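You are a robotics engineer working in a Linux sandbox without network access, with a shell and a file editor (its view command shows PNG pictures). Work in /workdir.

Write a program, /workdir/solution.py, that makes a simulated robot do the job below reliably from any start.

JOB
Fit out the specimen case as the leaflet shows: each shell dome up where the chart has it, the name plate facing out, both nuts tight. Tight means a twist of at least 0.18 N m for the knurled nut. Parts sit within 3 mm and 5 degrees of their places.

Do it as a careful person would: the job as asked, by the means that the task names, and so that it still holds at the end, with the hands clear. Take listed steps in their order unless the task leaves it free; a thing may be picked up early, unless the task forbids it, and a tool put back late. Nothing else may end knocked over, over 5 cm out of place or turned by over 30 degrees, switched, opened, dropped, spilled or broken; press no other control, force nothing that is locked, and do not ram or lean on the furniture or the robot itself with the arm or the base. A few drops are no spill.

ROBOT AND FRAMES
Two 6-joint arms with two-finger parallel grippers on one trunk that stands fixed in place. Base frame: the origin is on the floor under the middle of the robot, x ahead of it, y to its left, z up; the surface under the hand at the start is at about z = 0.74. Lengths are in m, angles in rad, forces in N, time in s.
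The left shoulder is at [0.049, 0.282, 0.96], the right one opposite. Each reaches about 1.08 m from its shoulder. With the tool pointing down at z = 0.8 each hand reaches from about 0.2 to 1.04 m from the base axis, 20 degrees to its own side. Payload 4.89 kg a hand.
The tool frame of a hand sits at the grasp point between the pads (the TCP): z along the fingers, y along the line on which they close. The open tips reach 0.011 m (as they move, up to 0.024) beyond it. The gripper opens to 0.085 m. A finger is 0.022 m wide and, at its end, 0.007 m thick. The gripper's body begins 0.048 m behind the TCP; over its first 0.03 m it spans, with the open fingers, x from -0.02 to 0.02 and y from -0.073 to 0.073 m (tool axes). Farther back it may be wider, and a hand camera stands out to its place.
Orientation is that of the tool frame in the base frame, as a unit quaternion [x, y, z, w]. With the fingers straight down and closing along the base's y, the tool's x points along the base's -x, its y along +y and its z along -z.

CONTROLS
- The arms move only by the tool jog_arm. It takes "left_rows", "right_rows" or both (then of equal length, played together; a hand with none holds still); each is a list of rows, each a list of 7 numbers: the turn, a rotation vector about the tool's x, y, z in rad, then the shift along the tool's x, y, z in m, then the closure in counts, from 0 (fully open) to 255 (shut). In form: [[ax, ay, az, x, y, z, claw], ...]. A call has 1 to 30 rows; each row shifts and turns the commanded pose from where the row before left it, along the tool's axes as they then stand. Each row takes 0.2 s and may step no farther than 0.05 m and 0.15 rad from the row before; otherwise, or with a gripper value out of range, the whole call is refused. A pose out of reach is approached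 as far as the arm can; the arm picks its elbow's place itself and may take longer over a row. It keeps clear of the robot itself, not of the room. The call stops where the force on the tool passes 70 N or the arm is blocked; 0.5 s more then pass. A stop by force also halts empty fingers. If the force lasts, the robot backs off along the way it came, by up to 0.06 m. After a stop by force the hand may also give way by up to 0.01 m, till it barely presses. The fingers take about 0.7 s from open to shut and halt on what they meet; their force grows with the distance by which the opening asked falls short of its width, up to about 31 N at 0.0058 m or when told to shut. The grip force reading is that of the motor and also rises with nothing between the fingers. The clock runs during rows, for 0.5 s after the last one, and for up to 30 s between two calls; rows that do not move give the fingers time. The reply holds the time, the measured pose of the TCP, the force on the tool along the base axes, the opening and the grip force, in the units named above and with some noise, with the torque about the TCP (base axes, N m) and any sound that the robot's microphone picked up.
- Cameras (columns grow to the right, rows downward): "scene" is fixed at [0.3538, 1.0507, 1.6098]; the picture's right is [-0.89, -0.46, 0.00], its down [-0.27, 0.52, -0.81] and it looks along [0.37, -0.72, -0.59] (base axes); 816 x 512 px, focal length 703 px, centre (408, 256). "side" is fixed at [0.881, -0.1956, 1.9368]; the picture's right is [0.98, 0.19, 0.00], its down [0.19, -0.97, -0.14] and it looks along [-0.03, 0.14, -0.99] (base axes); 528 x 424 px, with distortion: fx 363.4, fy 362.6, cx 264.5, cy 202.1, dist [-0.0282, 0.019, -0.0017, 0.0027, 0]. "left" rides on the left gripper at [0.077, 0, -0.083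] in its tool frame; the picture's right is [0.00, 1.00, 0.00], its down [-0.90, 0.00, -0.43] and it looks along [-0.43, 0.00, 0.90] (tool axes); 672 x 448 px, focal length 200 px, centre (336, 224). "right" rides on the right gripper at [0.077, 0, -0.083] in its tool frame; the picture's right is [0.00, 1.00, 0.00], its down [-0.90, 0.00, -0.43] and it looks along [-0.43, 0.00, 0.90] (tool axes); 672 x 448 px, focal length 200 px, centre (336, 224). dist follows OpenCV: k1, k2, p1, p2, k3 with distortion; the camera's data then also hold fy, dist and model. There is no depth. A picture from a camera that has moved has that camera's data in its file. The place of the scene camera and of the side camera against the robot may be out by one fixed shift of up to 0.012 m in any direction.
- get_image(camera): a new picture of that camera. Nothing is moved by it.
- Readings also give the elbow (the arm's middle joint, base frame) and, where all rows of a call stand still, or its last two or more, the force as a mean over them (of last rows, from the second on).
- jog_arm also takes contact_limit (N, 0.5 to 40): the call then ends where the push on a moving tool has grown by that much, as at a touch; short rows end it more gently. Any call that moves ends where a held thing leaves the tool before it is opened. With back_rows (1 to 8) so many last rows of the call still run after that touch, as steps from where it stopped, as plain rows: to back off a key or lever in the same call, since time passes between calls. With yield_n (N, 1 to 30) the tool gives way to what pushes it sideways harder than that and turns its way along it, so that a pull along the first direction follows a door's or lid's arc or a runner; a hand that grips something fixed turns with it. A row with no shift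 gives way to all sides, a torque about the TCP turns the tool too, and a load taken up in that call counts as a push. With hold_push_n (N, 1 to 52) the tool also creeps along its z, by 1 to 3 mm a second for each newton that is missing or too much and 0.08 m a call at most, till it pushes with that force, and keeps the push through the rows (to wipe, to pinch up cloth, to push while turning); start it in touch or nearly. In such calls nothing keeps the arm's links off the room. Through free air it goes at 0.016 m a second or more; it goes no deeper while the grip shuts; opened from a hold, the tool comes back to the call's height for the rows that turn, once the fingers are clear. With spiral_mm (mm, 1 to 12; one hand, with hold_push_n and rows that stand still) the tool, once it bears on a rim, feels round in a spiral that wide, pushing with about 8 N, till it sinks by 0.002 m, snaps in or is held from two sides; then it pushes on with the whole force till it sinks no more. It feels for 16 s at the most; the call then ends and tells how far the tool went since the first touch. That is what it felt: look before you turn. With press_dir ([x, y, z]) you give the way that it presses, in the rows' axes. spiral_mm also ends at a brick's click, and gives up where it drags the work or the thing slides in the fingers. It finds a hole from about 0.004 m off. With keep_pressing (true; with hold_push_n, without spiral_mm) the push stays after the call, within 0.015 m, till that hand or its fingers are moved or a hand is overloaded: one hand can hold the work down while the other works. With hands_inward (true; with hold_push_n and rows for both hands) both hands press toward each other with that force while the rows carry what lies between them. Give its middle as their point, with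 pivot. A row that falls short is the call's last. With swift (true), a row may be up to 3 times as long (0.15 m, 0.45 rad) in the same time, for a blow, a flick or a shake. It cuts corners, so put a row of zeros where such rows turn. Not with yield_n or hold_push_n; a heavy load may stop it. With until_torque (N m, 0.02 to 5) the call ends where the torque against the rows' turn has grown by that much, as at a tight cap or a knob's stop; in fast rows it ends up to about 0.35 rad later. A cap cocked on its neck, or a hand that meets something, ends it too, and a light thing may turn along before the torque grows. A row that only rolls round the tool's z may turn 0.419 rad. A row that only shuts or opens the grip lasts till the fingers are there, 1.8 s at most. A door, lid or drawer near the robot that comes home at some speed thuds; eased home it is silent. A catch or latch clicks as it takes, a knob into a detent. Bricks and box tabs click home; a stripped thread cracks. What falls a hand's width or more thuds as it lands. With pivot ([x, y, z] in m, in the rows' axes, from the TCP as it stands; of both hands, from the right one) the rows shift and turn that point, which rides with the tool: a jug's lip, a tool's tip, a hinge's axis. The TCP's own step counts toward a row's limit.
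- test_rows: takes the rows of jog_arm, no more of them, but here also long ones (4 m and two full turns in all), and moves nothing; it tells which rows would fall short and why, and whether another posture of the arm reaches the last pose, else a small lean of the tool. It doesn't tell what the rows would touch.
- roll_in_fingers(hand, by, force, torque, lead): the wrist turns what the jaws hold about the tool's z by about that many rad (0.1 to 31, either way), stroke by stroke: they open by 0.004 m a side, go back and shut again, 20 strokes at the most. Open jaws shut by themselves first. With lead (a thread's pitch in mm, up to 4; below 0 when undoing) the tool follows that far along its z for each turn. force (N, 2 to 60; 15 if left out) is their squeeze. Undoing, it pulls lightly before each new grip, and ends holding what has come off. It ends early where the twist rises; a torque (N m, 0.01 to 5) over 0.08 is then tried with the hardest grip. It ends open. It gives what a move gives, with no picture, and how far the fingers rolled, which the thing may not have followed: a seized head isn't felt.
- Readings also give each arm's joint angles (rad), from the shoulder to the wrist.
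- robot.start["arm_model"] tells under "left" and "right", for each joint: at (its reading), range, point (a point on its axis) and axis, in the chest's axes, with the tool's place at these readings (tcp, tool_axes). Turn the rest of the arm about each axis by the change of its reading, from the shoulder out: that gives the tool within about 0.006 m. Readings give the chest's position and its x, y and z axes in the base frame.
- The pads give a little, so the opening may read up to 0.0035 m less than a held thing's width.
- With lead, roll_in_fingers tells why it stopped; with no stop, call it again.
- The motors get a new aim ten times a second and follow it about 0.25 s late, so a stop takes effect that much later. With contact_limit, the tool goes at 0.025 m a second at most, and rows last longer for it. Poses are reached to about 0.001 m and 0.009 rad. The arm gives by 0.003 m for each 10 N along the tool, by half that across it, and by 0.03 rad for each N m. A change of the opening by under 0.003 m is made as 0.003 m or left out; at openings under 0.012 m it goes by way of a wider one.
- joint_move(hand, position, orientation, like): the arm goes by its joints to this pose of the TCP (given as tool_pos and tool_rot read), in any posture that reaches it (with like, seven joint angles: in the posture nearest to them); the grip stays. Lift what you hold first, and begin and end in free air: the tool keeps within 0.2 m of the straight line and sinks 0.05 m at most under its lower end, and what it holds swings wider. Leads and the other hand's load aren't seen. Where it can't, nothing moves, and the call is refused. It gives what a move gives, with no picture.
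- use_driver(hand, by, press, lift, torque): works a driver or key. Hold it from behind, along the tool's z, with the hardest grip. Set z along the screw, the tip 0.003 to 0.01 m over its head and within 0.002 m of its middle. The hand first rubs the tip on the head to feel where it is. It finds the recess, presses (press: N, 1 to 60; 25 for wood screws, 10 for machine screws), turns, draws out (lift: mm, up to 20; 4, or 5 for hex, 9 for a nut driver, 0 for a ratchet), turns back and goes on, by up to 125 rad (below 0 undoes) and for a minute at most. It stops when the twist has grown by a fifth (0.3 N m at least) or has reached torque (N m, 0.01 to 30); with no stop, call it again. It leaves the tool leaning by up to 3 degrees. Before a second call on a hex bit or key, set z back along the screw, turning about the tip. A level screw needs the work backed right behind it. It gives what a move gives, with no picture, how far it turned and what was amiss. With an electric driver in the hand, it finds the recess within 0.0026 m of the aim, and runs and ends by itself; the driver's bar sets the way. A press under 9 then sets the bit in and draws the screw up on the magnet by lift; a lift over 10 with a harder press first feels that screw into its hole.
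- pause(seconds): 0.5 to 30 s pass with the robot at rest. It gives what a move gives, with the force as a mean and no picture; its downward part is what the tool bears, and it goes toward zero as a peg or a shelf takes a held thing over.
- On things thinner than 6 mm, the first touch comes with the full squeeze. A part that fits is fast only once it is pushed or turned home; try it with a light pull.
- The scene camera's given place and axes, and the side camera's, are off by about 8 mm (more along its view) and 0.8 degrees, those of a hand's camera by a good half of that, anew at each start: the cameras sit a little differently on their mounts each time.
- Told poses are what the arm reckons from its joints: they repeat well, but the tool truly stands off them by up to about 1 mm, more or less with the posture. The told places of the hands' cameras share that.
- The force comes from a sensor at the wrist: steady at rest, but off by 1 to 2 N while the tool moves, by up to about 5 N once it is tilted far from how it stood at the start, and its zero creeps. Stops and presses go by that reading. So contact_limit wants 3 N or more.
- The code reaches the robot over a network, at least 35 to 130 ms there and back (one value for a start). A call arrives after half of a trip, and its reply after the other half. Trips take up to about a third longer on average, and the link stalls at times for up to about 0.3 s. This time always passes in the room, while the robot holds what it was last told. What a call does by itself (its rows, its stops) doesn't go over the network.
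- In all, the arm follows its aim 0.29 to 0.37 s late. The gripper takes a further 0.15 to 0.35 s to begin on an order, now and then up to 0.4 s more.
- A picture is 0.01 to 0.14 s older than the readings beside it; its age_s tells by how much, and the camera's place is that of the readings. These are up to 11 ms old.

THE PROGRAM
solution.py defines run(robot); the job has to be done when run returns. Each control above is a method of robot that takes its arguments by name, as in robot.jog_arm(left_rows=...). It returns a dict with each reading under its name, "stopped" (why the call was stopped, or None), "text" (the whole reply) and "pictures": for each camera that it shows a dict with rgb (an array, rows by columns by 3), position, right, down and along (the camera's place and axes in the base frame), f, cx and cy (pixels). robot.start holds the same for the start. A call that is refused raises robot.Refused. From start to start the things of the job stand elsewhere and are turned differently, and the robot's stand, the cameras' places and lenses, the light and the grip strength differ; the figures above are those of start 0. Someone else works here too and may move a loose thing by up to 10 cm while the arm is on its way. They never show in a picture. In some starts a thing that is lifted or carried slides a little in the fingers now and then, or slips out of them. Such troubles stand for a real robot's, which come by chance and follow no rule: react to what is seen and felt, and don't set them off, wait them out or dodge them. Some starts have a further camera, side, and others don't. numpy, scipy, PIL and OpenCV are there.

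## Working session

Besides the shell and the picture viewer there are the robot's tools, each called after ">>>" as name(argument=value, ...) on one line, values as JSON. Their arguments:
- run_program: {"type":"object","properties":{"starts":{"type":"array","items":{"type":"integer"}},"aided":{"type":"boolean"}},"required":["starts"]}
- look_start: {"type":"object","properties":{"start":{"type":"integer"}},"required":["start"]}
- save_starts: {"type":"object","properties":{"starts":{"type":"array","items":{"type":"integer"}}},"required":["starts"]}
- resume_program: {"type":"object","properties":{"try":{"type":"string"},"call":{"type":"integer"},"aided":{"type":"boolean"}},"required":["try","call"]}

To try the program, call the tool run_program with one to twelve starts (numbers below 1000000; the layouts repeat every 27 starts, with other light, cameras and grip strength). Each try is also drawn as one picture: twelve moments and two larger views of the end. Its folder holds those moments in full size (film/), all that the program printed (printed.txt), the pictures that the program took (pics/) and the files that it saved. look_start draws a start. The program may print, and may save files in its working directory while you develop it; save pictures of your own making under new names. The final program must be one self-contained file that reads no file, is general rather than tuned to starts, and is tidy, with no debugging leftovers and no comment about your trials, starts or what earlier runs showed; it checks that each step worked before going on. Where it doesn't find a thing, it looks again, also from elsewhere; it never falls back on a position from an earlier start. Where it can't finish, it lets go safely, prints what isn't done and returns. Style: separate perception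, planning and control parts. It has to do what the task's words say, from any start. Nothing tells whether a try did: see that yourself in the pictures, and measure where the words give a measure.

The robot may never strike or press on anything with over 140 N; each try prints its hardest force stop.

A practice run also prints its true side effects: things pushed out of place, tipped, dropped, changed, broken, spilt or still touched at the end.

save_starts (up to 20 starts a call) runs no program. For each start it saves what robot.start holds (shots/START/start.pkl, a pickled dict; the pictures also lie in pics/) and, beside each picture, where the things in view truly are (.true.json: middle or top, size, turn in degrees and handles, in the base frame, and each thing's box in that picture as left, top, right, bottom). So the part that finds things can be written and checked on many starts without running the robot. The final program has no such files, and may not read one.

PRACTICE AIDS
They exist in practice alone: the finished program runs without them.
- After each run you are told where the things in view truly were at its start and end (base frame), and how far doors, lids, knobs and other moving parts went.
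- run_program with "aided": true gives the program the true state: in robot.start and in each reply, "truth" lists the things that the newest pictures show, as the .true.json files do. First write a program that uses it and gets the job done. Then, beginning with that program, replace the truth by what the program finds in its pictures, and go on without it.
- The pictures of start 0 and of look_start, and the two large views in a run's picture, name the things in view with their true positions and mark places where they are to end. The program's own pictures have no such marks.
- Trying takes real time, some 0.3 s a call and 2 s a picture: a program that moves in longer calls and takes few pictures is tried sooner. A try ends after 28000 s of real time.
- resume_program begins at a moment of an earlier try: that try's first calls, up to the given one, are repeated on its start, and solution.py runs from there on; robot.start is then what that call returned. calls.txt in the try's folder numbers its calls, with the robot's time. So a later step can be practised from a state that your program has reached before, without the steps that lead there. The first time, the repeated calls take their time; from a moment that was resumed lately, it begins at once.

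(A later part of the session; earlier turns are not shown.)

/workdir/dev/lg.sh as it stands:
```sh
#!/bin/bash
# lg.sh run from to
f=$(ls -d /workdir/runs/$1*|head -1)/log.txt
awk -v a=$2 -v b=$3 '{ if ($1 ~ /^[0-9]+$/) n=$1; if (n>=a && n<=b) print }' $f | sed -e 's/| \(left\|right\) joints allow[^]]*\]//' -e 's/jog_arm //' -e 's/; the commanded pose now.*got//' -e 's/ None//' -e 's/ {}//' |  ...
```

```bash
cd /workdir/dev; cat src/a_base.py src/e_plan.py src/d_tumbled.py
```

```text
"""Fits out the specimen case: dividers, shells, name plate, lid and nuts.

Parts of this file: geometry, the things of the job, perception, planning, control, the job.
Lengths are in metres and poses are 4 x 4 matrices in the base frame unless said otherwise.
"""
from dataclasses import dataclass, field
from itertools import product

import cv2
import numpy as np
from scipy import ndimage
from scipy.optimize import linear_sum_assignment
from scipy.spatial.transform import Rotation

# ======================================================================================
# Geometry
# ======================================================================================

MM = 0.001
DEG = np.pi / 180
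TABLE = 0.74
UP = np.array([0.0, 0.0, 1.0])


def turn(vector):
    return Rotation.from_rotvec(vector).as_matrix()


def turn_vector(rotation):
    return Rotation.from_matrix(rotation).as_rotvec()


def rigid(rotation=np.eye(3), position=(0, 0, 0)):
    pose = np.eye(4)
    pose[:3, :3], pose[:3, 3] = rotation, position
    return pose


def flat(x, y, yaw=0.0, z=0.0):
    """A level pose."""
    return rigid(turn(yaw * UP), (x, y, z))


def nudge(step):
    """The pose of a small step: three shifts, then three turns."""
    return rigid(turn(step[3:]), step[:3])


def inverse(pose):
    return rigid(pose[:3, :3].T, -pose[:3, :3].T @ pose[:3, 3])


def apply(pose, points):
    return np.asarray(points) @ pose[:3, :3].T + pose[:3, 3]


def shifted(pose, shift):
    return rigid(pose[:3, :3], pose[:3, 3] + shift)


def raised(pose, height):
    return shifted(pose, height * UP)


def at_height(pose, z):
    return raised(pose, z - pose[2, 3])


def yaw_of(pose):
    return np.arctan2(pose[1, 0], pose[0, 0])


def wrap(angle, period=2 * np.pi):
    return (angle + period / 2) % period - period / 2


def distance(a, b):
    """The level distance between two poses."""
    return float(np.hypot(*(a[:2, 3] - b[:2, 3])))


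# ======================================================================================
# Planning
# ======================================================================================

SIDES = {"left": 1, "right": -1}
TOOL_DOWN = np.diag([-1.0, 1.0, -1.0])
OPEN = 0.085
CLEAR_Z = TABLE + 0.09
CARRY_Z = TABLE + STUD_TOP + 0.01
CAMERA_BACK = CAMERA_MOUNT[0, 3]


def tool_pose(x, y, z, yaw=0.0, lean=0.0):
    """Fingers down. At yaw 0 they close along y and the camera is on the robot's side; a lean points them ahead."""
    return rigid(turn(yaw * UP) @ turn((0, -lean, 0)) @ TOOL_DOWN, (x, y, z))


def tool_yaw(pose):
    return np.arctan2(-pose[0, 1], pose[1, 1])


def shoulder(side):
    return np.array([0.06, 0.42 * SIDES[side], 0.96])


def within_reach(side, pose):
    """Whether the upper arm and the forearm together span the way to the wrist, and the wrist can roll so far."""
    wrist = pose[:3, 3] - 0.242 * pose[:3, 2] - shoulder(side)
    bearing = np.arctan2(wrist[1], wrist[0]) + SIDES[side] * np.arcsin(0.134 / max(np.hypot(*wrist[:2]), 0.14))
    outward, sideways = turn(bearing * UP).T[:2]
    offset = np.cross(pose[:3, 2], sideways)
    span = wrist - 0.1 * offset / np.linalg.norm(offset)
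    return np.hypot(span @ outward, span[2]) < 0.808 and abs(tool_yaw(pose) - bearing) < 165 * DEG


def pulled_in(side, pose):
    """The pose, moved toward the shoulder as far as reach demands."""
    inward = np.r_[shoulder(side)[:2] - pose[:2, 3], 0]
    for share in np.arange(0, 0.5, 0.002):
        if within_reach(side, shifted(pose, share * inward)):
            return shifted(pose, share * inward)
    return pose


def look_pose(side, place, height, yaw=0.0, lean=0.0):
    """The camera about that high over the place."""
    x, y = place[:2, 3] + CAMERA_BACK * np.array([np.cos(yaw), np.sin(yaw)])
    return pulled_in(side, tool_pose(x, y, TABLE + height + CAMERA_MOUNT[2, 3], yaw, lean))


def grip_at(x, y, z, yaw, lean, gap):
    """The tool in a thing's frame, with the lowest edge of its fingertips at that height."""
    tips = tool_pose(x, y, z + FINGER_HALF_WIDTH * abs(np.sin(lean)), yaw, lean)
    return shifted(tips, -tip_reach(gap) * tips[:3, 2])


def squared(pose, yaw=-90 * DEG):
    """The pose of a thing that looks the same from both ends, taken the way round that is nearer to the yaw."""
    return pose if abs(wrap(yaw_of(pose) - yaw)) <= 90 * DEG else pose @ flat(0, 0, np.pi)


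def first_in_reach(side, grips, poses, lift=0.02):
    """The first grip with which the hand reaches the thing in all these poses, and a little above them."""
    for grip in grips:
        if all(within_reach(side, raised(pose @ grip, height)) for pose in poses for height in (0, lift)):
            return grip
    return None


LEANS = np.arange(0, 36, 3) * DEG


def knob_grips():
    """For a squared lid."""
    return [grip_at(0, 0, 7 * MM, 90 * DEG, lean, 22 * MM) for lean in LEANS]


def swayed(grip):
    """A grip on a strip, and the same swayed to either side about the fingertips, for a little more reach."""
    tips = rigid(position=apply(grip, (0, 0, 0.02)))
    return [tips @ nudge((0, 0, 0, sway * DEG, 0, 0)) @ inverse(tips) @ grip for sway in (0, 3, -3, 5, -5, 7, -7, 9, -9)]


def face_grip(strip, along=0.0, yaw=0.0, lean=0.0):
    """By the faces of a standing strip, as low as its seat allows."""
    return grip_at(along, 0, PLATE_HEIGHT - 7 * MM if strip.shape is PLATE else 9 * MM, yaw, lean, 5 * MM)


OFF_CENTRE = 17 * MM
HAND_OVER = rigid(turn((45 * DEG, 0, 0)), (0.72, 0, TABLE + 0.11))


def edge_grips(strip, face):
    """Across a lying strip, in the frame of its upper face; they leave room for a grip off its centre."""
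    half, thick, height = strip.shape.boxes[0, 1]
    return [first_in_reach("right", [grip_at(x * face.frame[0, 0], 0, -2 * thick, 0, lean, height)
                                     for lean in (0, 6 * DEG, -6 * DEG)], [strip.pose @ face.frame])
            for x in (-23 * MM, -45 * MM, 57 * MM) if abs(x) < half]


def wall_grips():
    """For the near wall of a squared case, left of its middle."""
    return [grip_at(x * MM, -74 * MM, 22 * MM, 0, lean, 11 * MM) for lean in LEANS for x in (-52, -72)]


def lid_parking(case_start, case_now):
    """A place for the lid behind the case, on the ground that the case has left free."""
    start, now = squared(case_start), squared(case_now)
    corners = np.array([(x, -0.078, 0) for x in (-0.182, 0.182)])
    for share in np.arange(0.5, 1.001, 0.02):
        place = flat(*((1 - share) * now[:2, 3] + share * start[:2, 3]),
                     (1 - share) * yaw_of(now) + share * yaw_of(start), TABLE)
        if apply(inverse(now) @ place, corners)[:, 1].min() > 0.1:
            break
    return place


def clearance(points, bodies):
    """The level distance of each point from the nearest of the bodies."""
    least = np.full(len(points), np.inf)
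    for body in bodies:
        local, (low, high) = apply(inverse(body.pose), points)[:, :2], body.shape.boxes[0, :, :2]
        least = np.minimum(least, np.linalg.norm(local - np.clip(local, low, high), axis=1))
    return least


def reaches_upright(side, place):
    return all(within_reach(side, tool_pose(*place[:2, 3], TABLE + z)) for z in (0.02, 0.1))


def bearing_of(side, place):
    x, y = place[:2, 3] - shoulder(side)[:2]
    return np.arctan2(y, x)


def least_lean(side, place):
    """How far the hand must lean to reach the place."""
    for lean in np.arange(0, 46, 3) * DEG:
        pose = flat(*place[:2, 3], 0, TABLE) @ grip_at(0.008 * (lean > 0), 0, 0, bearing_of(side, place), lean, 0.04)
        if reaches_upright(side, place) or lean and all(within_reach(side, raised(pose, z)) for z in (0, 0.04)):
            break
    return lean


DIAGONAL = 41 * DEG


def closing_yaws(piece):
    """The tool's yaws against a piece with which the fingers hold it firmly."""
    if piece.arms:
        return np.pi / 2 + np.arange(piece.arms) * np.pi / piece.arms
    return np.arange(0, 1 if piece.oblong else 180, 3) * DEG


def release_height(shell):
    """Where the open fingers would be too wide for the cell, only their thin ends go into it."""
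    return DIVIDER_HEIGHT - 5.5 * MM if shell.oblong and shell.width > 31 else 0.0


def span_of(piece, pose, frame):
    """Where a piece begins and ends along the y of a frame."""
    outline = apply(inverse(frame) @ pose, np.c_[piece.outline(), np.zeros(60)])
    return outline[:, 1].min(), outline[:, 1].max()


@dataclass
class Pinch:
    """How to take a piece: the tool, with the shut fingertips on the ground, and the opening to go down with.

    `room` is the least space between a finger and the piece, and `settled` the piece's pose once it is squeezed.
    """
    tool: np.ndarray
    width: float
    opening: float
    room: float
    settled: np.ndarray


def table_pinch(side, piece, pose, obstacles):
    lean = least_lean(side, pose)
    yaws = bearing_of(side, pose) + np.array([0, -15, 15]) * DEG if lean else yaw_of(pose) + closing_yaws(piece)
    options = []
    for yaw in wrap(yaws, np.pi):
        frame = flat(*pose[:2, 3], yaw, pose[2, 3])
        low, high = span_of(piece, pose, frame)
        tool = frame @ grip_at(0.005 * (lean > 0), (low + high) / 2, 0, 0, lean, high - low)
        fingers = [(x, y, 0) for x in (-0.011, 0.011) for y in (low - 0.02, high + 0.02)]
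        merit = min(clearance(apply(frame, fingers), obstacles).min(), 0.01) - 0.001 * abs(yaw)
        options.append((merit + within_reach(side, raised(tool, 0.04)), Pinch(tool, high - low, high - low + 0.012, 0.006, pose)))
    return max(options, key=lambda option: option[0])[1]


def cell_pinch(shell, pose, cell):
    """The fingers keep clear of the walls of the cell and, as far as that allows, of the shell."""
    off, options = inverse(cell) @ pose, []
    for angle in np.arange(0, 180, 3) * DEG:
        yaw, twist = yaw_of(off) + angle, min(wrap(angle - closing_yaws(shell), np.pi), key=abs)
        over = flat(*off[:2, 3], yaw, off[2, 3])
        low, high = span_of(shell, off, over)
        middle, lopsided = apply(over, (0, (low + high) / 2, 0)), np.mean(span_of(shell, off @ flat(0, 0, twist), over))
        for opening in np.arange(24, 48) * MM:
            corners = [(s * x, opening / 2 + y, 0) for x, y in ((0.011, 0.007), (0.007, 0.0135)) for s in (1, -1)]
            play = CELL_HALF - 1.1 * MM - abs(apply(flat(0, 0, yaw), corners)[:, :2]).max(axis=0)
            if play.min() > 0 and abs(twist) < 50 * DEG:
                frame = flat(*np.clip(middle[:2], -play, play), yaw, off[2, 3])
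                aside, across, _ = apply(inverse(frame), middle)
                room = (opening - high + low) / 2 - abs(across)
                merit = min(room, 3 * MM) - 0.4 * max(abs(aside) - 2 * MM, 0) - 5 * MM * abs(twist)
                settled = frame @ flat(aside, -lopsided, twist - angle)
                options.append((merit, cell @ frame, high - low, opening, room, cell @ settled))
    _, frame, width, *rest = max(options, key=lambda option: option[0])
    return Pinch(squared(frame, 0) @ grip_at(0, 0, 0, 0, 0, width), width, *rest)


RAKE_GAP = 16 * MM


def rake_way(side, piece, pose, obstacles):
    """The tool behind a far piece and at the end of a clear lane that leads to upright reach, or None."""
    behind, best, most = piece.length * MM / 2 + 0.017, None, 0.02
    for angle in np.array([0, -15, 15, -30, 30, -45, 45]) * DEG:
        frame = flat(*pose[:2, 3], bearing_of(side, pose) + angle, pose[2, 3])
        grip = first_in_reach(side, [grip_at(behind, 0, 0, 0, lean, RAKE_GAP) for lean in LEANS], [frame], 0.04)
        for length in np.arange(0.03, 0.2, 0.01):
            end = frame @ flat(-length, 0)
            lane = apply(frame, np.c_[np.linspace(-length, behind, 20), np.zeros((20, 2))])
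            room = min(clearance(lane, obstacles).min(), clearance(lane[:1], obstacles)[0] - 0.015, 0.04)
            if grip is not None and room > most + MM and reaches_upright(side, end @ flat(0.025, 0)):
                best, most = (frame @ grip, end @ flat(-0.006, 0) @ grip), room
    return best


def tool_for(place, in_hand, yaw):
    """The tool, turned to that yaw or its opposite, such that what it holds is at the place."""
    pose = rigid(turn(wrap(yaw, np.pi) * UP) @ TOOL_DOWN)
    return shifted(pose, place[:3, 3] - (pose @ in_hand)[:3, 3])


def free_spot(sides, near, obstacles):
    """A clear place on the table that these hands reach upright."""
    points = Grid((0.66, -0.6), (0.9, 0.55), 0.01).points(TABLE).reshape(-1, 3)
    merit = np.minimum(clearance(points, obstacles), 0.06) - 0.03 * np.linalg.norm(points - near[:3, 3], axis=1)
    for point in points[np.argsort(-merit)]:
        if all(reaches_upright(side, rigid(position=point + (0.02, 0, 0))) for side in sides):
            return rigid(position=point)
    return None


def lane_to(goal, start, case):
    """Poses that lead round the back of the case to the goal, so that a load passes over little of what is fitted."""
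    frame = squared(case)
    (x0, y0, _), (x1, y1, _) = apply(inverse(frame), [start[:3, 3], goal[:3, 3]])
    corners = [(np.sign(x0) * 0.215, 0.125)] * int(y0 < 0.125 and abs(x0) > 0.184) + [(x1, 0.125)] * int(abs(x0) > 0.184 or y0 > 0.08)
    return [shifted(goal, frame[:3, :2] @ (x - x1, y - y1)) for x, y in corners]


def filling_order(case):
    """The shells of the row nearer to the robot come first, from the right."""
    seats = {shell: inverse(squared(case)) @ case @ cell_seat(name) for name, shell in SHELLS.items()}
    return sorted(seats, key=lambda shell: (seats[shell][1, 3] > 0, -seats[shell][0, 3]))


def plate_by_corner(x, y, z, lean):
    """The name plate in the frame of the case, by a lower corner that dips and that is tipped toward the wall."""
    return rigid(turn((4 * DEG, 0, 0)) @ turn((0, lean, 0)), (x, y, z)) @ flat(-30 * MM, 0)


MOST_TORQUE = 0.28


def nut_torque(squeeze):
    """Well over the twist that counts as tight, but under that at which fingers of this strength slip."""
    return float(np.clip(0.0105 * squeeze, 0.2, MOST_TORQUE))


def spiral(pose, radius, sink):
    """A way that rubs round the pose in widening turns, sinks meanwhile, and ends in the middle."""
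    shares = np.sqrt(np.arange(1, 41) / 40)
    turns = [(radius * k * np.cos(6 * np.pi * k), radius * k * np.sin(6 * np.pi * k), -sink * k * k) for k in shares]
    return [shifted(pose, shift) for shift in turns] + [raised(pose, -sink)]


def between(start, end, share):
    """A pose on the way; the yaw goes the plain way, never round the back."""
    yaws = tool_yaw(start), tool_yaw(end)
    first, last = (turn(-yaw * UP) @ pose[:3, :3] for yaw, pose in zip(yaws, (start, end)))
    rotation = turn((yaws[0] + share * (yaws[1] - yaws[0])) * UP) @ first @ turn(share * turn_vector(first.T @ last))
    return rigid(rotation, start[:3, 3] + share * (end[:3, 3] - start[:3, 3]))


def way_through(poses, step):
    """The poses, with more between them, so that no step is longer than the rows of a jog may be."""
    way = [poses[0]]
    for start, end in zip(poses, poses[1:]):
        angle = abs(tool_yaw(end) - tool_yaw(start)) + np.arccos(np.clip(start[:3, 2] @ end[:3, 2], -1, 1))
        count = int(max(np.linalg.norm(end[:3, 3] - start[:3, 3]) / step, angle / min(0.14, 4 * step))) + 1
        way += [between(start, end, (k + 1) / count) for k in range(count)]
    return way


def over_the_top(side, start, end, z=CLEAR_Z):
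    """Up, across above all that stands on the table, and down to the end."""
    rise = [pulled_in(side, at_height(start, max(z, start[2, 3])))]
    if start[2, 3] < z and distance(start, rise[0]) > 0:
        rise.insert(0, pulled_in(side, raised(start, 0.02)))
    return rise + [pulled_in(side, at_height(end, max(z, end[2, 3]))), end]


def misplacement(piece, pose, place):
    """How far a piece is from its place, as a share of what the job allows."""
    angle = wrap(yaw_of(inverse(place) @ pose), np.pi) * piece.oblong
    return max(distance(pose, place) / (3 * MM), abs(angle) / (5 * DEG))


def levelled(pose):
    return flat(pose[0, 3], pose[1, 3], yaw_of(pose), pose[2, 3])


# ---- Dividers, the plate and the lid after a fall: the outline of the face that is uppermost is looked for.


@dataclass(eq=False)
class Face:
    """A counter-clockwise outline, its pose in the thing, and the tint by which it stands out."""
    outline: Shape
    frame: np.ndarray
    tint: object


def lightness(colours):
    return colours.mean(axis=-1)


def likeness(colour, spread):
    return lambda colours: np.exp(-0.5 * (((appearance(colours) - colour) / spread) ** 2).sum(axis=-1))


SLATE, WHITE = likeness((-0.95, 0.14, 0.13), (0.35, 0.12, 0.2)), likeness((0.35, -0.05, -0.09), (0.2, 0.08, 0.12))


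def loop(corners, z=0.0):
    """The edges round a level polygon; the long ones get their points more thinly."""
    pairs = zip(corners, np.roll(corners, -1, axis=0))
    return [line((*a, z), (*b, z), 1.5 + np.linalg.norm(b - a) / 14) for a, b in pairs]


def strip_faces(strip, notches=(), side=1, tints=(lightness,) * 3):
    """The top, the front and the back of a strip. Its notches are in the upper side (1) or the lower one (-1)."""
    half, thick, height = strip.boxes[0, 1] / MM
    rim = [(x + dx, y) for x in reversed(notches) for dx, y in ((3, height / 2), (3, 0), (-3, 0), (-3, height / 2))]
    flank = side * np.array([(-half, -height / 2), (half, -height / 2), (half, height / 2), *rim, (-half, height / 2)])
    top = np.array([(-half, -thick), (half, -thick), (half, thick), (-half, thick)])
    front = rigid(turn((np.pi / 2, 0, 0)), (0, -thick * MM, height * MM / 2))
    frames = flat(0, 0, 0, height * MM), front, flat(0, 0, np.pi) @ front
    return [Face(shape_from_mm(loop(corners)), *rest) for corners, *rest in zip((top, flank, flank), frames, tints)]


def lid_faces():
    rail = np.array([(-181.5, 67.5), (181.5, 67.5), (181.5, 77.5), (-181.5, 77.5)])
    return [Face(shape_from_mm([*loop(rail), *loop(-rail), ring((0, 0, 16.6), 11, 12)]), flat(0, 0, 0, 7.9 * MM), redness)]


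FACES = {LONG_DIVIDER: strip_faces(LONG_DIVIDER, SHORT_SLOTS_MM), SHORT_DIVIDER: strip_faces(SHORT_DIVIDER, (0,), -1),
         PLATE: strip_faces(PLATE, tints=(SLATE, WHITE, SLATE)), LID: lid_faces()}


def face_edges(view, face, blank):
    """The directions in which the face's outline would run along the edges of a picture, but for known bodies."""
    valid = view.clear.astype(np.uint8)
    for body in blank:
        for low, high in body.shape.boxes:
            corners = view.project(apply(body.pose, list(product(*zip(low - MM, high + MM)))))
            cv2.fillConvexPoly(valid, cv2.convexHull(corners.clip(-9999, 9999).astype(np.int32)), 0)
    tint = face.tint(cv2.GaussianBlur(np.log(view.rgb + 8), (0, 0), 0.7) - view.table_colour())
    slope = cv2.Sobel(tint, -1, 1, 0) + 1j * cv2.Sobel(tint, -1, 0, 1)
    return 1j * slope / np.hypot(abs(slope), 0.4) * valid


def find_face(face, near, views, blank):
    """The merit and the pose of a face that lies about level near a pose: random poses are bettered step by step."""
    random, count = np.random.default_rng(0), 100000
    poses = np.tile(np.eye(4), (count, 1, 1))
    angles = random.normal(0, (18, 5, 10), (count, 3)) * DEG + (yaw_of(near @ face.frame), 0, 0)
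    poses[:, :3, :3] = Rotation.from_euler("ZYX", angles).as_matrix()
    poses[:, :2, 3] = random.normal(near[:2, 3], 0.035, (count, 2))
    poses[:, 2, 3] = TABLE + face.frame[2, 3] * face.frame[2, 2] + random.triangular(0, 0.008, 0.055, count)
    length, width, _ = np.maximum(face.outline.points.max(axis=0), 0.012)
    spread = np.array([3, 1, 1, 1 / width, 1 / length, 1 / length]) * MM
    edges = [face_edges(view, face, blank) for view in views]
    for blur, keep in zip((3, 2.5, 2, 2, 1.5, 1.5, 1.2, 1, 0.7, 0.5, 0.5), (700, 400, 300, 200, 100, 70, 50, 40, 30, 20, 1)):
        merits = np.mean([edge_merits(face.outline, poses, *pair, blur, 1) for pair in zip(views, edges)], axis=0)
        merits -= 0.4 * (1 - poses[:, 2, 2])
        best = merits.reshape(-1, 50).argmax(axis=1) + np.arange(0, len(poses), 50)
        best = best[np.argsort(-merits[best])[:keep]]
        steps = random.normal(0, spread * blur, (keep * 50, 6)) * (random.random((keep * 50, 6)) < 0.4)
        poses, kept = stepped(poses[best].repeat(50, axis=0), steps), poses[best[0]]
    return merits[best[0]], kept


def find_fallen(body, views, blank):
    """The face that a fallen body shows uppermost, with its merit and its pose."""
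    return max(((face, *find_face(face, body.pose, views, blank)) for face in FACES[body.shape]), key=lambda found: found[1])
```

```bash
cd /workdir/dev; cat x_sdrop.py; ./lg.sh 031_start5 258 275 260; echo; ./lg.sh 031_start7 240 252 260; echo; ./lg.sh 031_start12 74 86 260
```

```text
SEED=0
rng=np.random.default_rng(int(self.case.pose[0,3]*1e6)+SEED)
def drop(tag,body,goal,lo=3):
    z=CARRY_Z+goal[2,3]-(goal@R.in_hand)[2,3]
    way=way_through([R.aim]+over_the_top('right',R.aim,goal,z)[:-1],.02)
    k=int(rng.integers(lo,max(lo+1,min(12,len(way)-1))))
    steps=[inverse(a)@b for a,b in zip(way,way[1:])][:k+1]
    rows=[[*map(float,turn_vector(s[:3,:3])),*map(float,s[:3,3]),255 if i<k-1 else (200 if body is not self.lid else 150)] for i,s in enumerate(steps)]
    R._call(R.robot.jog_arm,right_rows=rows);R.aim=R.pose;R.load=None;R.opening=R.gap
    note('DROP',tag,k,ps(body.pose))
def go(*step):
    if self.finish([step]): print('FAILED',step[0])
def pre(f):
    try: f()
    except Trouble as t: print('pre',t);self.let_go()
if rng.random()<.4:
    def f():
        self.grip_knob(squared(self.case_start));drop('lid',self.lid,R.tool_at(shifted(self.work,(.02,-.22,.066))))
    pre(f)
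go('case',self.bring_case_near)
for h in (L,R): go('cam',self.recalibrate,h)
for i in range(5):
    if i==0: seat=squared(self.case.pose@SEAT_LONG,90*DEG)
    else: seat=squared(self.case.pose@sorted(SEAT_SHORTS,key=lambda s:-(self.case.pose@s)[1,3])[i-1],0)
    def f():
        self.take_strip(self.strips[i],inverse(self.case.pose)@seat,OFF_CENTRE*(i>0));drop(str(i),self.strips[i],raised(R.tool_at(seat),.042))
    if rng.random()<.6: pre(f)
    go('long',self.fit_long) if i==0 else go('short %d'%i,self.fit_short,i-1)
def f():
    self.take_strip(self.strips[5],SEAT_PLATE);drop('5',self.strips[5],R.tool_at(self.case.pose@flat(0,-.076,0,.05)))
pre(f);go('plate',self.fit_plate)
if rng.random()<.6:
    def f():
        seat=squared(self.case.pose@SEAT_LID);self.grip_knob(seat);drop('lid',self.lid,raised(R.tool_at(seat),.022))
    pre(f);go('lid',self.fit_lid)
258 get_image right
259 right 5 t 554.3 [0.8887, -0.5148, 0.8324] [0.001, 1.0, 0.003, 0.001] F [0.2, 0.3, -0.2] M [-0.02, 0.0, 0.02] gap 0.0849 0.0 
260 get_image right
   # fallen 2 0.89 (889.7 -538.2 758.0 yaw 71.94) tilt [20.39 -0.19  0.03] from (881.7 -515.8 803.8 yaw -93.97)
   #! short 4: the fingers found no room beside a fallen part
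261 left 1 t 562.0 [0.5579, 0.4993, 0.9803] [-0.003, 1.0, 0.0, 0.0] F [0.5, 0.2, -0.2] M [-0.03, 0.08, -0.01] gap 0.0849 0.0 
262 right 1 t 563.5 [0.8886, -0.5151, 0.8321] [0.001, 1.0, 0.003, 0.001] F [0.1, 0.4, -0.4] M [-0.05, -0.01, 0.02] gap 0.038 0.0 
263 right 4 t 565.6 [0.9567, -0.5385, 0.8568] [0.001, 1.0, 0.003, 0.0] F [0.6, 0.9, -1.2] M [-0.12, 0.06, 0.0] gap 0.0849 0.0 
264 get_image right
265 right 5 t 567.5 [0.9677, -0.4511, 0.8327] [0.0, 1.0, 0.002, 0.0] F [0.0, -0.3, -0.7] M [0.05, -0.02, -0.01] gap 0.0849 0.0 
266 get_image right
267 right 7 t 569.8 [0.9462, -0.6243, 0.8316] [0.001, 1.0, 0.003, 0.001] F [0.0, 0.1, -0.4] M [0.0, 0.01, -0.02] gap 0.0849 0.0 
268 get_image right
269 right 5 t 571.5 [0.907, -0.5413, 0.8323] [0.001, 1.0, 0.003, 0.001] F [0.1, -0.7, -0.3] M [0.12, 0.0, 0.02] gap 0.0849 0.1 
270 get_image right
   # fallen 1 0.89 (889.6 -538.1 758.1 yaw 71.79) tilt [20.46  0.36 -0.07] from (900.5 -541.7 751.1 yaw 71.94)
   #! short 4: the fingers found no room beside a fallen part
271 left 1 t 580.7 [0.5579, 0.4993, 0.9804] [-0.003, 1.0, 0.0, 0.0] F [-0.1, 0.4, 0.1] M [-0.06, -0.01, -0.01] gap 0.0849 0.1 
272 right 1 t 582.1 [0.907, -0.5415, 0.8321] [0.001, 1.0, 0.003, 0.001] F [0.2, -1.0, -0.1] M [0.16, 0.01, 0.02] gap 0.0375 0.0 
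273 right 4 t 584.6 [0.9571, -0.5391, 0.8565] [0.001, 1.0, 0.003, 0.0] F [-0.9, 0.5, -0.9] M [-0.06, -0.12, 0.0] gap 0.0849 0.1 
274 get_image right
275 right 5 t 586.5 [0.9682, -0.4509, 0.8327] [0.0, 1.0, 0.003, 0.001] F [-0.4, 0.6, -0.7] M [-0.08, -0.09, 0.01] gap 0.0849 0.0 

240 get_image right
241 right 5 t 557.4 [0.9511, -0.3622, 0.8318] [-0.002, 1.0, -0.001, -0.001] F [-0.2, -0.1, -0.1] M [-0.01, -0.04, 0.0] gap 0.0848 0.2 
242 get_image right
   # fallen 2 0.86 (947.6 -375.6 758.1 yaw 88.20) tilt [ 2.12e+01 -8.00e-02  2.00e-02] from (943.9 -362.8 804.0 yaw -82.78)
   #! short 4: the fingers found no room beside a fallen part
243 left 1 t 567.1 [0.5583, 0.499, 0.9823] [-0.001, 1.0, 0.001, -0.002] F [0.3, -1.0, -0.2] M [0.15, 0.03, -0.01] gap 0.0851 0.2 
244 right 1 t 568.8 [0.9511, -0.3625, 0.8317] [-0.002, 1.0, -0.001, -0.001] F [-0.2, -0.1, -0.3] M [-0.01, -0.03, 0.01] gap 0.0373 0.1 
245 right 3 t 570.8 [0.964, -0.3789, 0.8562] [-0.002, 1.0, -0.001, -0.001] F [-0.6, 0.9, -0.5] M [-0.14, -0.09, -0.02] gap 0.0844 0.0 
246 get_image right
247 right 5 t 572.7 [0.9597, -0.296, 0.8315] [-0.002, 1.0, -0.001, -0.001] F [0.0, 0.3, 0.1] M [-0.06, -0.03, 0.01] gap 0.0844 0.1 
248 get_image right
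249 right 7 t 575.0 [0.968, -0.4626, 0.8314] [-0.002, 1.0, -0.001, -0.001] F [-0.8, 0.1, -0.2] M [-0.01, -0.11, 0.0] gap 0.0844 0.2 
250 get_image right
251 right 5 t 576.9 [0.9661, -0.3754, 0.8315] [-0.002, 1.0, -0.001, -0.001] F [-0.8, 0.1, -0.4] M [-0.02, -0.14, 0.0] gap 0.0844 0.1 
252 get_image right
   # fallen 1 0.85 (947.7 -375.8 758.0 yaw 88.52) tilt [21.46 -0.39  0.07] from (958.8 -376.0 751.1 yaw 88.20)
   #! short 4: the fingers found no room beside a fallen part

74 get_image right
75 right 5 t 158.6 [0.8231, -0.2774, 0.8321] [-0.002, 1.0, 0.0, -0.001] F [-0.4, -0.4, 0.1] M [0.04, -0.04, 0.03] gap 0.0848 0.1 
76 get_image right
   # fallen 2 0.54 (822.3 -309.3 755.5 yaw -179.56) tilt [-10.49   1.1    0.1 ] from (816.0 -277.4 803.7 yaw 3.78)
   #! long: the fingers found no room beside a fallen part
77 left 1 t 173.4 [0.5611, 0.5007, 0.9798] [0.0, 1.0, 0.001, 0.002] F [-0.2, 0.6, -0.6] M [-0.08, -0.04, -0.02] gap 0.0848 0.0 
78 right 1 t 174.9 [0.8232, -0.2772, 0.8324] [-0.002, 1.0, 0.0, -0.001] F [-0.2, -0.4, 0.0] M [0.05, -0.03, 0.03] gap 0.0376 0.1 
79 right 5 t 177.3 [0.8991, -0.2953, 0.8565] [-0.002, 1.0, 0.0, -0.002] F [-0.5, -0.3, 0.6] M [0.03, -0.04, 0.02] gap 0.0853 0.0 
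80 get_image right
81 right 5 t 179.1 [0.8987, -0.2053, 0.8321] [-0.002, 1.0, 0.0, -0.002] F [-0.2, -0.6, 0.1] M [0.08, -0.03, 0.04] gap 0.0853 0.1 
82 get_image right
83 right 7 t 181.4 [0.8994, -0.3857, 0.8327] [-0.002, 1.0, 0.0, -0.001] F [-0.1, 0.1, 0.2] M [-0.02, 0.02, 0.0] gap 0.0853 0.0 
84 get_image right
85 right 5 t 183.1 [0.8298, -0.2959, 0.8317] [-0.002, 1.0, 0.0, -0.001] F [-0.3, -0.2, 0.3] M [0.05, -0.04, 0.0] gap 0.0853 0.0 
86 get_image right
   # fallen 1 0.57 (822.5 -309.5 757.4 yaw -179.99) tilt [-17.96  -0.13  -0.02] from (822.2 -296.1 755.4 yaw -179.56)
   #! long: the fingers found no room beside a fallen part
```

```bash
cd /workdir/dev; grep -h "fallen\|DROP\|#!\|edges\|FAILED" ../runs/031_start4/log.txt | cut -c1-200 | tail -32; echo;  grep -h "fallen\|DROP\|#!\|edges\|FAILED" ../runs/031_start7/log.txt | cut -c1-200| tail -24; echo; grep -h "fallen\|DROP\|#!\|edges\|FAILED" ../runs/031_start1/log.txt | cut -c1-200; for s in 0 5 12; do echo; grep -h "fallen\|DROP\|#!\|edges\|FAILED" ../runs/031_start$s/log.txt | cut -c1-200 | awk '!s[substr($0,1,30)]++'; done
```

```text
   # DROP 0 6 (807.8 -264.5 804.0 yaw 24.49)
   # fallen 0 0.56 (817.5 -276.3 769.9 yaw 19.63) tilt [-1.77 -1.67 -0.03] from (807.8 -264.5 804.0 yaw 24.49)
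   # DROP 1 9 (801.4 -296.3 803.7 yaw -60.67)
   # fallen 2 0.93 (809.1 -309.7 753.6 yaw 105.83) tilt [-0.19  6.71  0.01] from (801.4 -296.3 803.7 yaw -60.67)
   # edges 6.48
   # edges 0.00
   # DROP 3 10 (839.5 -287.3 804.2 yaw -50.16)
   # fallen 2 0.93 (833.9 -307.7 752.9 yaw 132.20) tilt [ 0.62  0.01 -0.  ] from (839.5 -287.3 804.2 yaw -50.16)
   # edges 0.00
   # DROP 5 10 (722.1 -288.3 804.1 yaw -85.06)
   # fallen 1 0.96 (721.9 -306.2 747.8 yaw -104.72) tilt [17.99 -0.36  0.06] from (722.1 -288.3 804.1 yaw -85.06)
   # edges 3.67
   #! plate: the fingers found no room beside a fallen part
   # fallen 1 0.95 (721.9 -306.4 747.5 yaw -104.62) tilt [18.88 -1.    0.17] from (709.6 -303.0 741.6 yaw -104.72)
   # edges 4.47
   #! plate: the fingers found no room beside a fallen part
   # fallen 1 0.95 (721.9 -306.2 747.6 yaw -104.71) tilt [19.26 -0.87  0.15] from (709.6 -303.3 741.1 yaw -104.62)
   # edges 4.74
   #! plate: the fingers found no room beside a fallen part
   # fallen 1 0.94 (721.9 -306.4 747.4 yaw -104.63) tilt [18.71 -1.02  0.17] from (709.7 -303.2 741.1 yaw -104.71)
   # edges 4.79
   #! plate: the fingers found no room beside a fallen part
   # fallen 1 0.95 (721.9 -306.3 747.4 yaw -104.58) tilt [18.63 -0.58  0.1 ] from (709.6 -303.3 741.0 yaw -104.63)
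   # edges 4.31
   #! plate: the fingers found no room beside a fallen part
   # fallen 1 0.95 (721.9 -306.2 747.2 yaw -104.91) tilt [18.6  -0.55  0.09] from (709.7 -303.1 741.0 yaw -104.58)
   # edges 4.65
   #! plate: the fingers found no room beside a fallen part
   #! FAILED plate
   # DROP lid 9 (784.2 -60.8 804.1 yaw -88.02)
   # fallen 0 0.50 (839.2 -65.4 770.3 yaw -87.00) tilt [-18.33  -0.24  -0.04] from (784.2 -60.8 804.1 yaw -88.02)

   #! short 4: the fingers found no room beside a fallen part
   #! FAILED short 4
   # DROP 5 9 (726.2 -257.8 804.0 yaw -90.16)
   # fallen 1 0.95 (741.9 -284.7 748.5 yaw -91.74) tilt [18.5  -1.47  0.24] from (726.2 -257.8 804.0 yaw -90.16)
   # edges 4.30
   #! plate: the fingers found no room beside a fallen part
   # fallen 1 0.94 (742.1 -284.9 748.0 yaw -91.85) tilt [19.39 -2.06  0.35] from (729.2 -284.5 742.1 yaw -91.74)
   # edges 5.62
   #! plate: the fingers found no room beside a fallen part
   # fallen 1 0.95 (741.9 -284.9 748.5 yaw -91.98) tilt [20.89 -1.32  0.24] from (729.5 -284.7 741.5 yaw -91.85)
   # edges 5.20
   #! plate: the fingers found no room beside a fallen part
   # fallen 1 0.95 (741.9 -284.8 748.0 yaw -91.79) tilt [20.11 -1.67  0.3 ] from (729.6 -284.6 741.7 yaw -91.98)
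   # edges 5.47
   #! plate: the fingers found no room beside a fallen part
   # fallen 1 0.95 (741.8 -284.9 748.6 yaw -91.88) tilt [19.56 -0.96  0.17] from (729.5 -284.6 741.3 yaw -91.79)
   # edges 4.31
   #! plate: the fingers found no room beside a fallen part
   # fallen 1 0.95 (741.9 -284.8 748.4 yaw -91.50) tilt [20.01 -1.55  0.27] from (729.3 -284.6 742.0 yaw -91.88)
   # edges 4.75
   #! plate: the fingers found no room beside a fallen part
   #! FAILED plate
   # DROP lid 9 (789.5 -34.6 803.8 yaw -88.78)
   # fallen 0 0.49 (847.9 -33.7 767.3 yaw -87.72) tilt [-16.32  -0.13  -0.02] from (789.5 -34.6 803.8 yaw -88.78)

   # DROP lid 10 (728.7 -278.3 805.8 yaw -90.05)
   # fallen 0 0.42 (727.6 -252.8 765.3 yaw -90.23) tilt [ 0.4  -5.48  0.02] from (728.7 -278.3 805.8 yaw -90.05)
   # DROP 1 11 (796.2 -338.3 803.9 yaw -54.00)
   # fallen 2 0.87 (793.9 -380.3 770.6 yaw 129.35) tilt [ -6.88 -12.79  -0.77] from (796.2 -338.3 803.9 yaw -54.00)
   # edges 0.00
   # DROP 2 11 (816.2 -339.7 804.2 yaw -50.05)
   # fallen 2 0.89 (828.9 -381.3 770.2 yaw 132.71) tilt [ -9.25 -11.82  -0.96] from (816.2 -339.7 804.2 yaw -50.05)
   # edges 0.00
   # DROP 3 10 (843.1 -367.4 803.9 yaw -50.57)
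   # fallen 1 0.96 (876.1 -366.4 753.3 yaw -58.23) tilt [-0.39  0.04  0.  ] from (843.1 -367.4 803.9 yaw -50.57)
   # edges 0.00
   # DROP 4 11 (854.7 -377.9 805.2 yaw -46.41)
   # fallen 2 0.92 (852.6 -403.1 756.8 yaw 121.29) tilt [-0.76  6.33  0.04] from (854.7 -377.9 805.2 yaw -46.41)
   #! short 4: the place for a fallen part is out of reach
   # fallen 1 0.94 (852.7 -403.1 756.9 yaw 121.35) tilt [-0.18  6.24  0.01] from (863.8 -396.5 754.5 yaw 121.29)
   #! short 4: the place for a fallen part is out of reach
   # fallen 1 0.94 (852.7 -403.1 757.2 yaw 121.39) tilt [-1.56  6.15  0.08] from (863.9 -396.5 754.5 yaw 121.35)
   #! short 4: the place for a fallen part is out of reach
   # fallen 1 0.94 (852.7 -403.0 756.8 yaw 121.47) tilt [-1.13  6.28  0.06] from (864.0 -396.5 755.0 yaw 121.39)
   #! short 4: the place for a fallen part is out of reach
   # fallen 1 0.94 (852.6 -403.0 757.2 yaw 121.35) tilt [-0.87  6.16  0.05] from (863.9 -396.4 754.5 yaw 121.47)
   #! short 4: the place for a fallen part is out of reach
   # fallen 1 0.94 (852.7 -403.1 756.9 yaw 121.33) tilt [-0.44  6.24  0.02] from (863.9 -396.4 754.9 yaw 121.35)
   #! short 4: the place for a fallen part is out of reach
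   #! FAILED short 4
   # DROP 5 3 (774.9 -489.7 803.8 yaw -85.22)
   # fallen 1 0.96 (787.5 -459.0 751.8 yaw -27.77) tilt [-2.28 -0.44 -0.01] from (774.9 -489.7 803.8 yaw -85.22)
   # edges 0.94
   # DROP lid 11 (756.3 -152.5 804.2 yaw -89.76)
   # fallen 0 0.41 (786.0 -151.3 787.5 yaw -90.12) tilt [-1.233e+01  1.000e-02  0.000e+00] from (756.3 -152.5 804.2 yaw -89.76)

   # DROP 3 8 (824.8 -301.5 803.7 yaw -68.24)
   # fallen 1 0.92 (859.0 -291.4 756.8 yaw -60.33) tilt [-2.19 -5.13 -0.1 ] from (824.8 -301.5 803.7 yaw -68.24)
   # edges 0.00
   # DROP 4 3 (909.7 -387.7 804.8 yaw -90.81)
   # fallen 2 0.65 (975.1 -400.7 745.3 yaw 93.18) tilt [ 2.26 -0.86  0.02] from (909.7 -387.7 804.8 yaw -90.81)
   #! short 4: the fingers found no room beside a fallen part
   # fallen 1 0.68 (975.1 -400.9 745.6 yaw 93.30) tilt [ 0.01 -0.73  0.  ] from (987.9 -399.9 742.3 yaw 93.18)
   # DROP 5 9 (688.3 -249.2 804.3 yaw -93.24)
   # fallen 2 0.77 (685.2 -264.3 744.1 yaw 85.88) tilt [ 2.2  -3.41  0.07] from (688.3 -249.2 804.3 yaw -93.24)
   # edges 0.61
   # DROP lid 3 (879.9 -49.8 804.7 yaw -89.99)
   # fallen 0 0.70 (880.1 -48.6 746.7 yaw -90.06) tilt [-0.55 -0.11 -0.  ] from (879.9 -49.8 804.7 yaw -89.99)

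   # DROP 0 9 (793.2 -337.1 803.8 yaw 14.14)
   # fallen 2 0.65 (802.4 -379.6 751.3 yaw -171.12) tilt [ 3.61 -2.11  0.07] from (793.2 -337.1 803.8 yaw 14.14)
   # edges 0.00
   # DROP 1 10 (762.6 -364.9 804.0 yaw -74.31)
   # fallen 2 0.97 (732.2 -392.6 752.9 yaw 95.92) tilt [ 1.22  0.02 -0.  ] from (762.6 -364.9 804.0 yaw -74.31)
   # DROP 2 8 (796.9 -419.6 804.6 yaw -80.18)
   # fallen 2 0.83 (793.6 -429.3 758.6 yaw 69.78) tilt [ 2.283e+01  3.000e-02 -1.000e-02] from (796.9 -419.6 804.6 yaw -80.18)
   # edges 3.46
   #! short 2: the right hand missed its grip
   # fallen 1 0.84 (799.1 -431.2 757.4 yaw 68.40) tilt [19.01 -0.13  0.02] from (803.9 -433.1 751.2 yaw 69.78)
   # edges 3.19
   # fallen 1 0.85 (800.1 -430.7 757.7 yaw 67.76) tilt [ 1.91e+01  1.00e-02 -0.00e+00] from (810.2 -435.8 791.2 yaw 68.50)
   # edges 2.75
   # DROP 4 5 (881.7 -515.8 803.8 yaw -93.97)
   # fallen 2 0.89 (889.7 -538.2 758.0 yaw 71.94) tilt [20.39 -0.19  0.03] from (881.7 -515.8 803.8 yaw -93.97)
   #! short 4: the fingers found no room beside a fallen part
   # fallen 1 0.89 (889.6 -538.1 758.1 yaw 71.79) tilt [20.46  0.36 -0.07] from (900.5 -541.7 751.1 yaw 71.94)
   # fallen 1 0.89 (889.5 -538.4 758.1 yaw 71.89) tilt [19.33 -0.03  0.  ] from (900.4 -541.7 751.2 yaw 71.79)
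   #! FAILED short 4
   # DROP 5 3 (728.4 -492.8 804.4 yaw -100.46)
   # fallen 0 0.90 (724.0 -491.1 775.2 yaw -107.14) tilt [ 8.79  0.27 -0.02] from (728.4 -492.8 804.4 yaw -100.46)
   # DROP lid 8 (812.0 -133.9 804.0 yaw -87.24)
   # fallen 0 0.58 (853.5 -134.6 768.9 yaw -86.74) tilt [-15.87   0.6    0.08] from (812.0 -133.9 804.0 yaw -87.24)

   # DROP 0 3 (816.0 -277.4 803.7 yaw 3.78)
   # fallen 2 0.54 (822.3 -309.3 755.5 yaw -179.56) tilt [-10.49   1.1    0.1 ] from (816.0 -277.4 803.7 yaw 3.78)
   #! long: the fingers found no room beside a fallen part
   # fallen 1 0.57 (822.5 -309.5 757.4 yaw -179.99) tilt [-17.96  -0.13  -0.02] from (822.2 -296.1 755.4 yaw -179.56)
   # fallen 1 0.53 (822.2 -309.4 755.7 yaw -179.58) tilt [-11.53   1.21   0.12] from (822.5 -296.4 759.1 yaw -179.99)
   # fallen 1 0.54 (822.6 -309.4 756.1 yaw -179.70) tilt [-11.29   0.72   0.07] from (822.1 -296.2 755.9 yaw -179.58)
   # fallen 1 0.54 (822.3 -309.3 755.5 yaw -179.82) tilt [-11.19   1.03   0.1 ] from (822.5 -296.2 756.2 yaw -179.70)
   #! FAILED long
   # DROP 5 5 (733.4 -338.2 803.9 yaw -90.89)
   # fallen 0 0.67 (737.7 -353.9 776.6 yaw -91.00) tilt [-0.64 -0.16 -0.  ] from (733.4 -338.2 803.9 yaw -90.89)
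   # DROP lid 6 (856.8 -61.4 803.7 yaw -88.07)
   # fallen 0 0.62 (904.2 -60.7 747.0 yaw -89.73) tilt [-0.75 -0.04 -0.  ] from (856.8 -61.4 803.7 yaw -88.07)
```

```bash
cd /workdir/dev; cat off.py dr.py; ls ../runs/031_start4 | head -80 | tr '\n' ' '
```

```text
# offline helpers
import glob,pickle,json,sys,time,os
for _f in sorted(glob.glob('/workdir/dev/src/[a-y]_*.py')): exec(compile(open(_f).read(),_f,'exec'))
def V(f,cam):
    p=pickle.load(open(f,'rb'));return View(p,cam,p['tp'],p['gap'])
def truth(s):
    out={}
    for f in glob.glob(f'/workdir/shots/{s}/pics/*.true.json'):
        d=json.load(open(f));d=d if isinstance(d,list) else d.get('things',d)
        for t in d: out[(t['name'],tuple(t['centre']))]=t
    return list(out.values())
def draw(view,bodies,sc=2):
    im=cv2.resize(view.rgb[:,:,::-1].astype(np.uint8),None,fx=sc,fy=sc,interpolation=cv2.INTER_CUBIC)
    for b in bodies:
        P=apply(b.pose,b.shape.points);uv=view.project(P);ok=view.sees(uv)&~hidden_behind(P,view.pose[:3,3],bodies)
        for u in uv[ok]: cv2.circle(im,tuple(np.round((u+.5)*sc-.5).astype(int)),1,(255,0,0),-1)
    return np.ascontiguousarray(im[::-1,::-1])
def sheet(ims,cols,name='a'):
    ims=list(ims)
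    while len(ims)%cols: ims.append(ims[0]*0)
    cv2.imwrite(f'/workdir/v/{name}.png',np.vstack([np.hstack(ims[i:i+cols]) for i in range(0,len(ims),cols)]))
def ps(p): return '(%.1f %.1f %.1f yaw %.2f)'%(*(p[:3,3]*1000),yaw_of(p)/DEG)
def ms(c):
    d=inverse(CAMERA_MOUNT)@c.mount;return np.round(np.r_[d[:3,3],turn_vector(d[:3,:3])]*1000,1)
def W(run,n):
    f=glob.glob(f'/workdir/runs/{run}*/v{n:04d}.pkl')[0];d=pickle.load(open(f,'rb'));c=Camera();c.mount=d['mount']
    Rc=d['tool'][:3,:3]@CAMERA_MOUNT[:3,:3]
    return View(dict(rgb=d['rgb'],right=Rc[:,0],down=Rc[:,1],along=Rc[:,2],f=200.1,cx=336,cy=224),c,d['tool'][:3,3],d['gap'])
def state(run,st): return pickle.load(open(glob.glob(f'/workdir/runs/{run}*/state_{st}.pkl')[0],'rb'))[1]
from off import *
import re
def drops(pat='029'):
    out=[]
    for run in sorted(glob.glob(f'/workdir/runs/{pat}*'),key=lambda r:int(r.split('start')[1])):
        sh={}
        for l in open(run+'/log.txt'):
            m=re.match(r'\s+# SHOT (\w+) (\d+)',l)
            if m: sh.setdefault(m[1],[]).append(int(m[2]))
        for tag,ns in sh.items(): out.append((run,tag,ns,pickle.load(open(run+f'/drop_{tag}.pkl','rb'))))
    return out
def WV(run,n):
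    d=pickle.load(open(run+f'/v{n:04d}.pkl','rb'));c=Camera();c.mount=d['mount']
    Rc=d['tool'][:3,:3]@CAMERA_MOUNT[:3,:3]
    v=View(dict(rgb=d['rgb'],right=Rc[:,0],down=Rc[:,1],along=Rc[:,2],f=200.1,cx=336,cy=224),c,d['tool'][:3,3],d['gap']);v.truth=d['truth'];return v
if __name__=='__main__':
    ims=[]
    for i,(run,tag,ns,d) in enumerate(drops()):
        v=WV(run,ns[0]);name={'0':'long divider','5':'name plate'}.get(tag,'short divider')
        T=min((t for t in v.truth if t['name']==name),key=lambda t:np.hypot(*(np.array(t['centre'][:2])-d[0][:2,3]))+.02*abs(wrap(t['yaw']*DEG-yaw_of(d[0]),np.pi)),default=None)
        if T: print(i,run.split('_')[-1],tag,'from',ps(d[0]),'moved',np.round((np.array(T['centre'])-np.r_[d[0][:2,3],TABLE])*1e3),'dyaw %.0f'%(wrap(T['yaw']*DEG-yaw_of(d[0]))/DEG),'tilt',T['tilt'],T['foot_top_z'])
        u=v.project(np.r_[d[0][:2,3],.76]).astype(int)
        im=cv2.getRectSubPix(v.rgb[:,:,::-1].astype(np.uint8),(220,170),(float(u[0]),float(u[1])))[::-1,::-1]
        im=cv2.resize(np.ascontiguousarray(im),None,fx=1.5,fy=1.5,interpolation=cv2.INTER_CUBIC);cv2.putText(im,f'{i}',(3,18),0,.7,(0,0,255),2);ims.append(im)
    sheet(ims,6)
calls.txt film film.png final.json log.txt pics printed.txt solution.py state_cam.pkl state_case.pkl state_lid.pkl state_long.pkl state_short_1.pkl state_short_2.pkl state_short_3.pkl state_short_4.pkl state_survey.pkl v0003.pkl v0005.pkl v0007.pkl v0009.pkl v0011.pkl v0014.pkl v0016.pkl v0018.pkl v0020.pkl v0023.pkl v0029.pkl v0037.pkl v0046.pkl v0048.pkl v0050.pkl v0052.pkl v0055.pkl v0057.pkl v0059.pkl v0061.pkl v0063.pkl v0070.pkl v0072.pkl v0074.pkl v0076.pkl v0083.pkl v0085.pkl v0088.pkl v0090.pkl v0092.pkl v0100.pkl v0107.pkl v0109.pkl v0111.pkl v0113.pkl v0130.pkl v0133.pkl v0135.pkl v0137.pkl v0139.pkl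 v0148.pkl v0155.pkl v0158.pkl v0160.pkl v0162.pkl v0164.pkl v0172.pkl v0179.pkl v0181.pkl v0183.pkl v0185.pkl v0200.pkl v0203.pkl v0205.pkl v0214.pkl v0221.pkl v0224.pkl v0226.pkl v0228.pkl v0236.pkl v0243.pkl v0245.pkl v0247.pkl 
```

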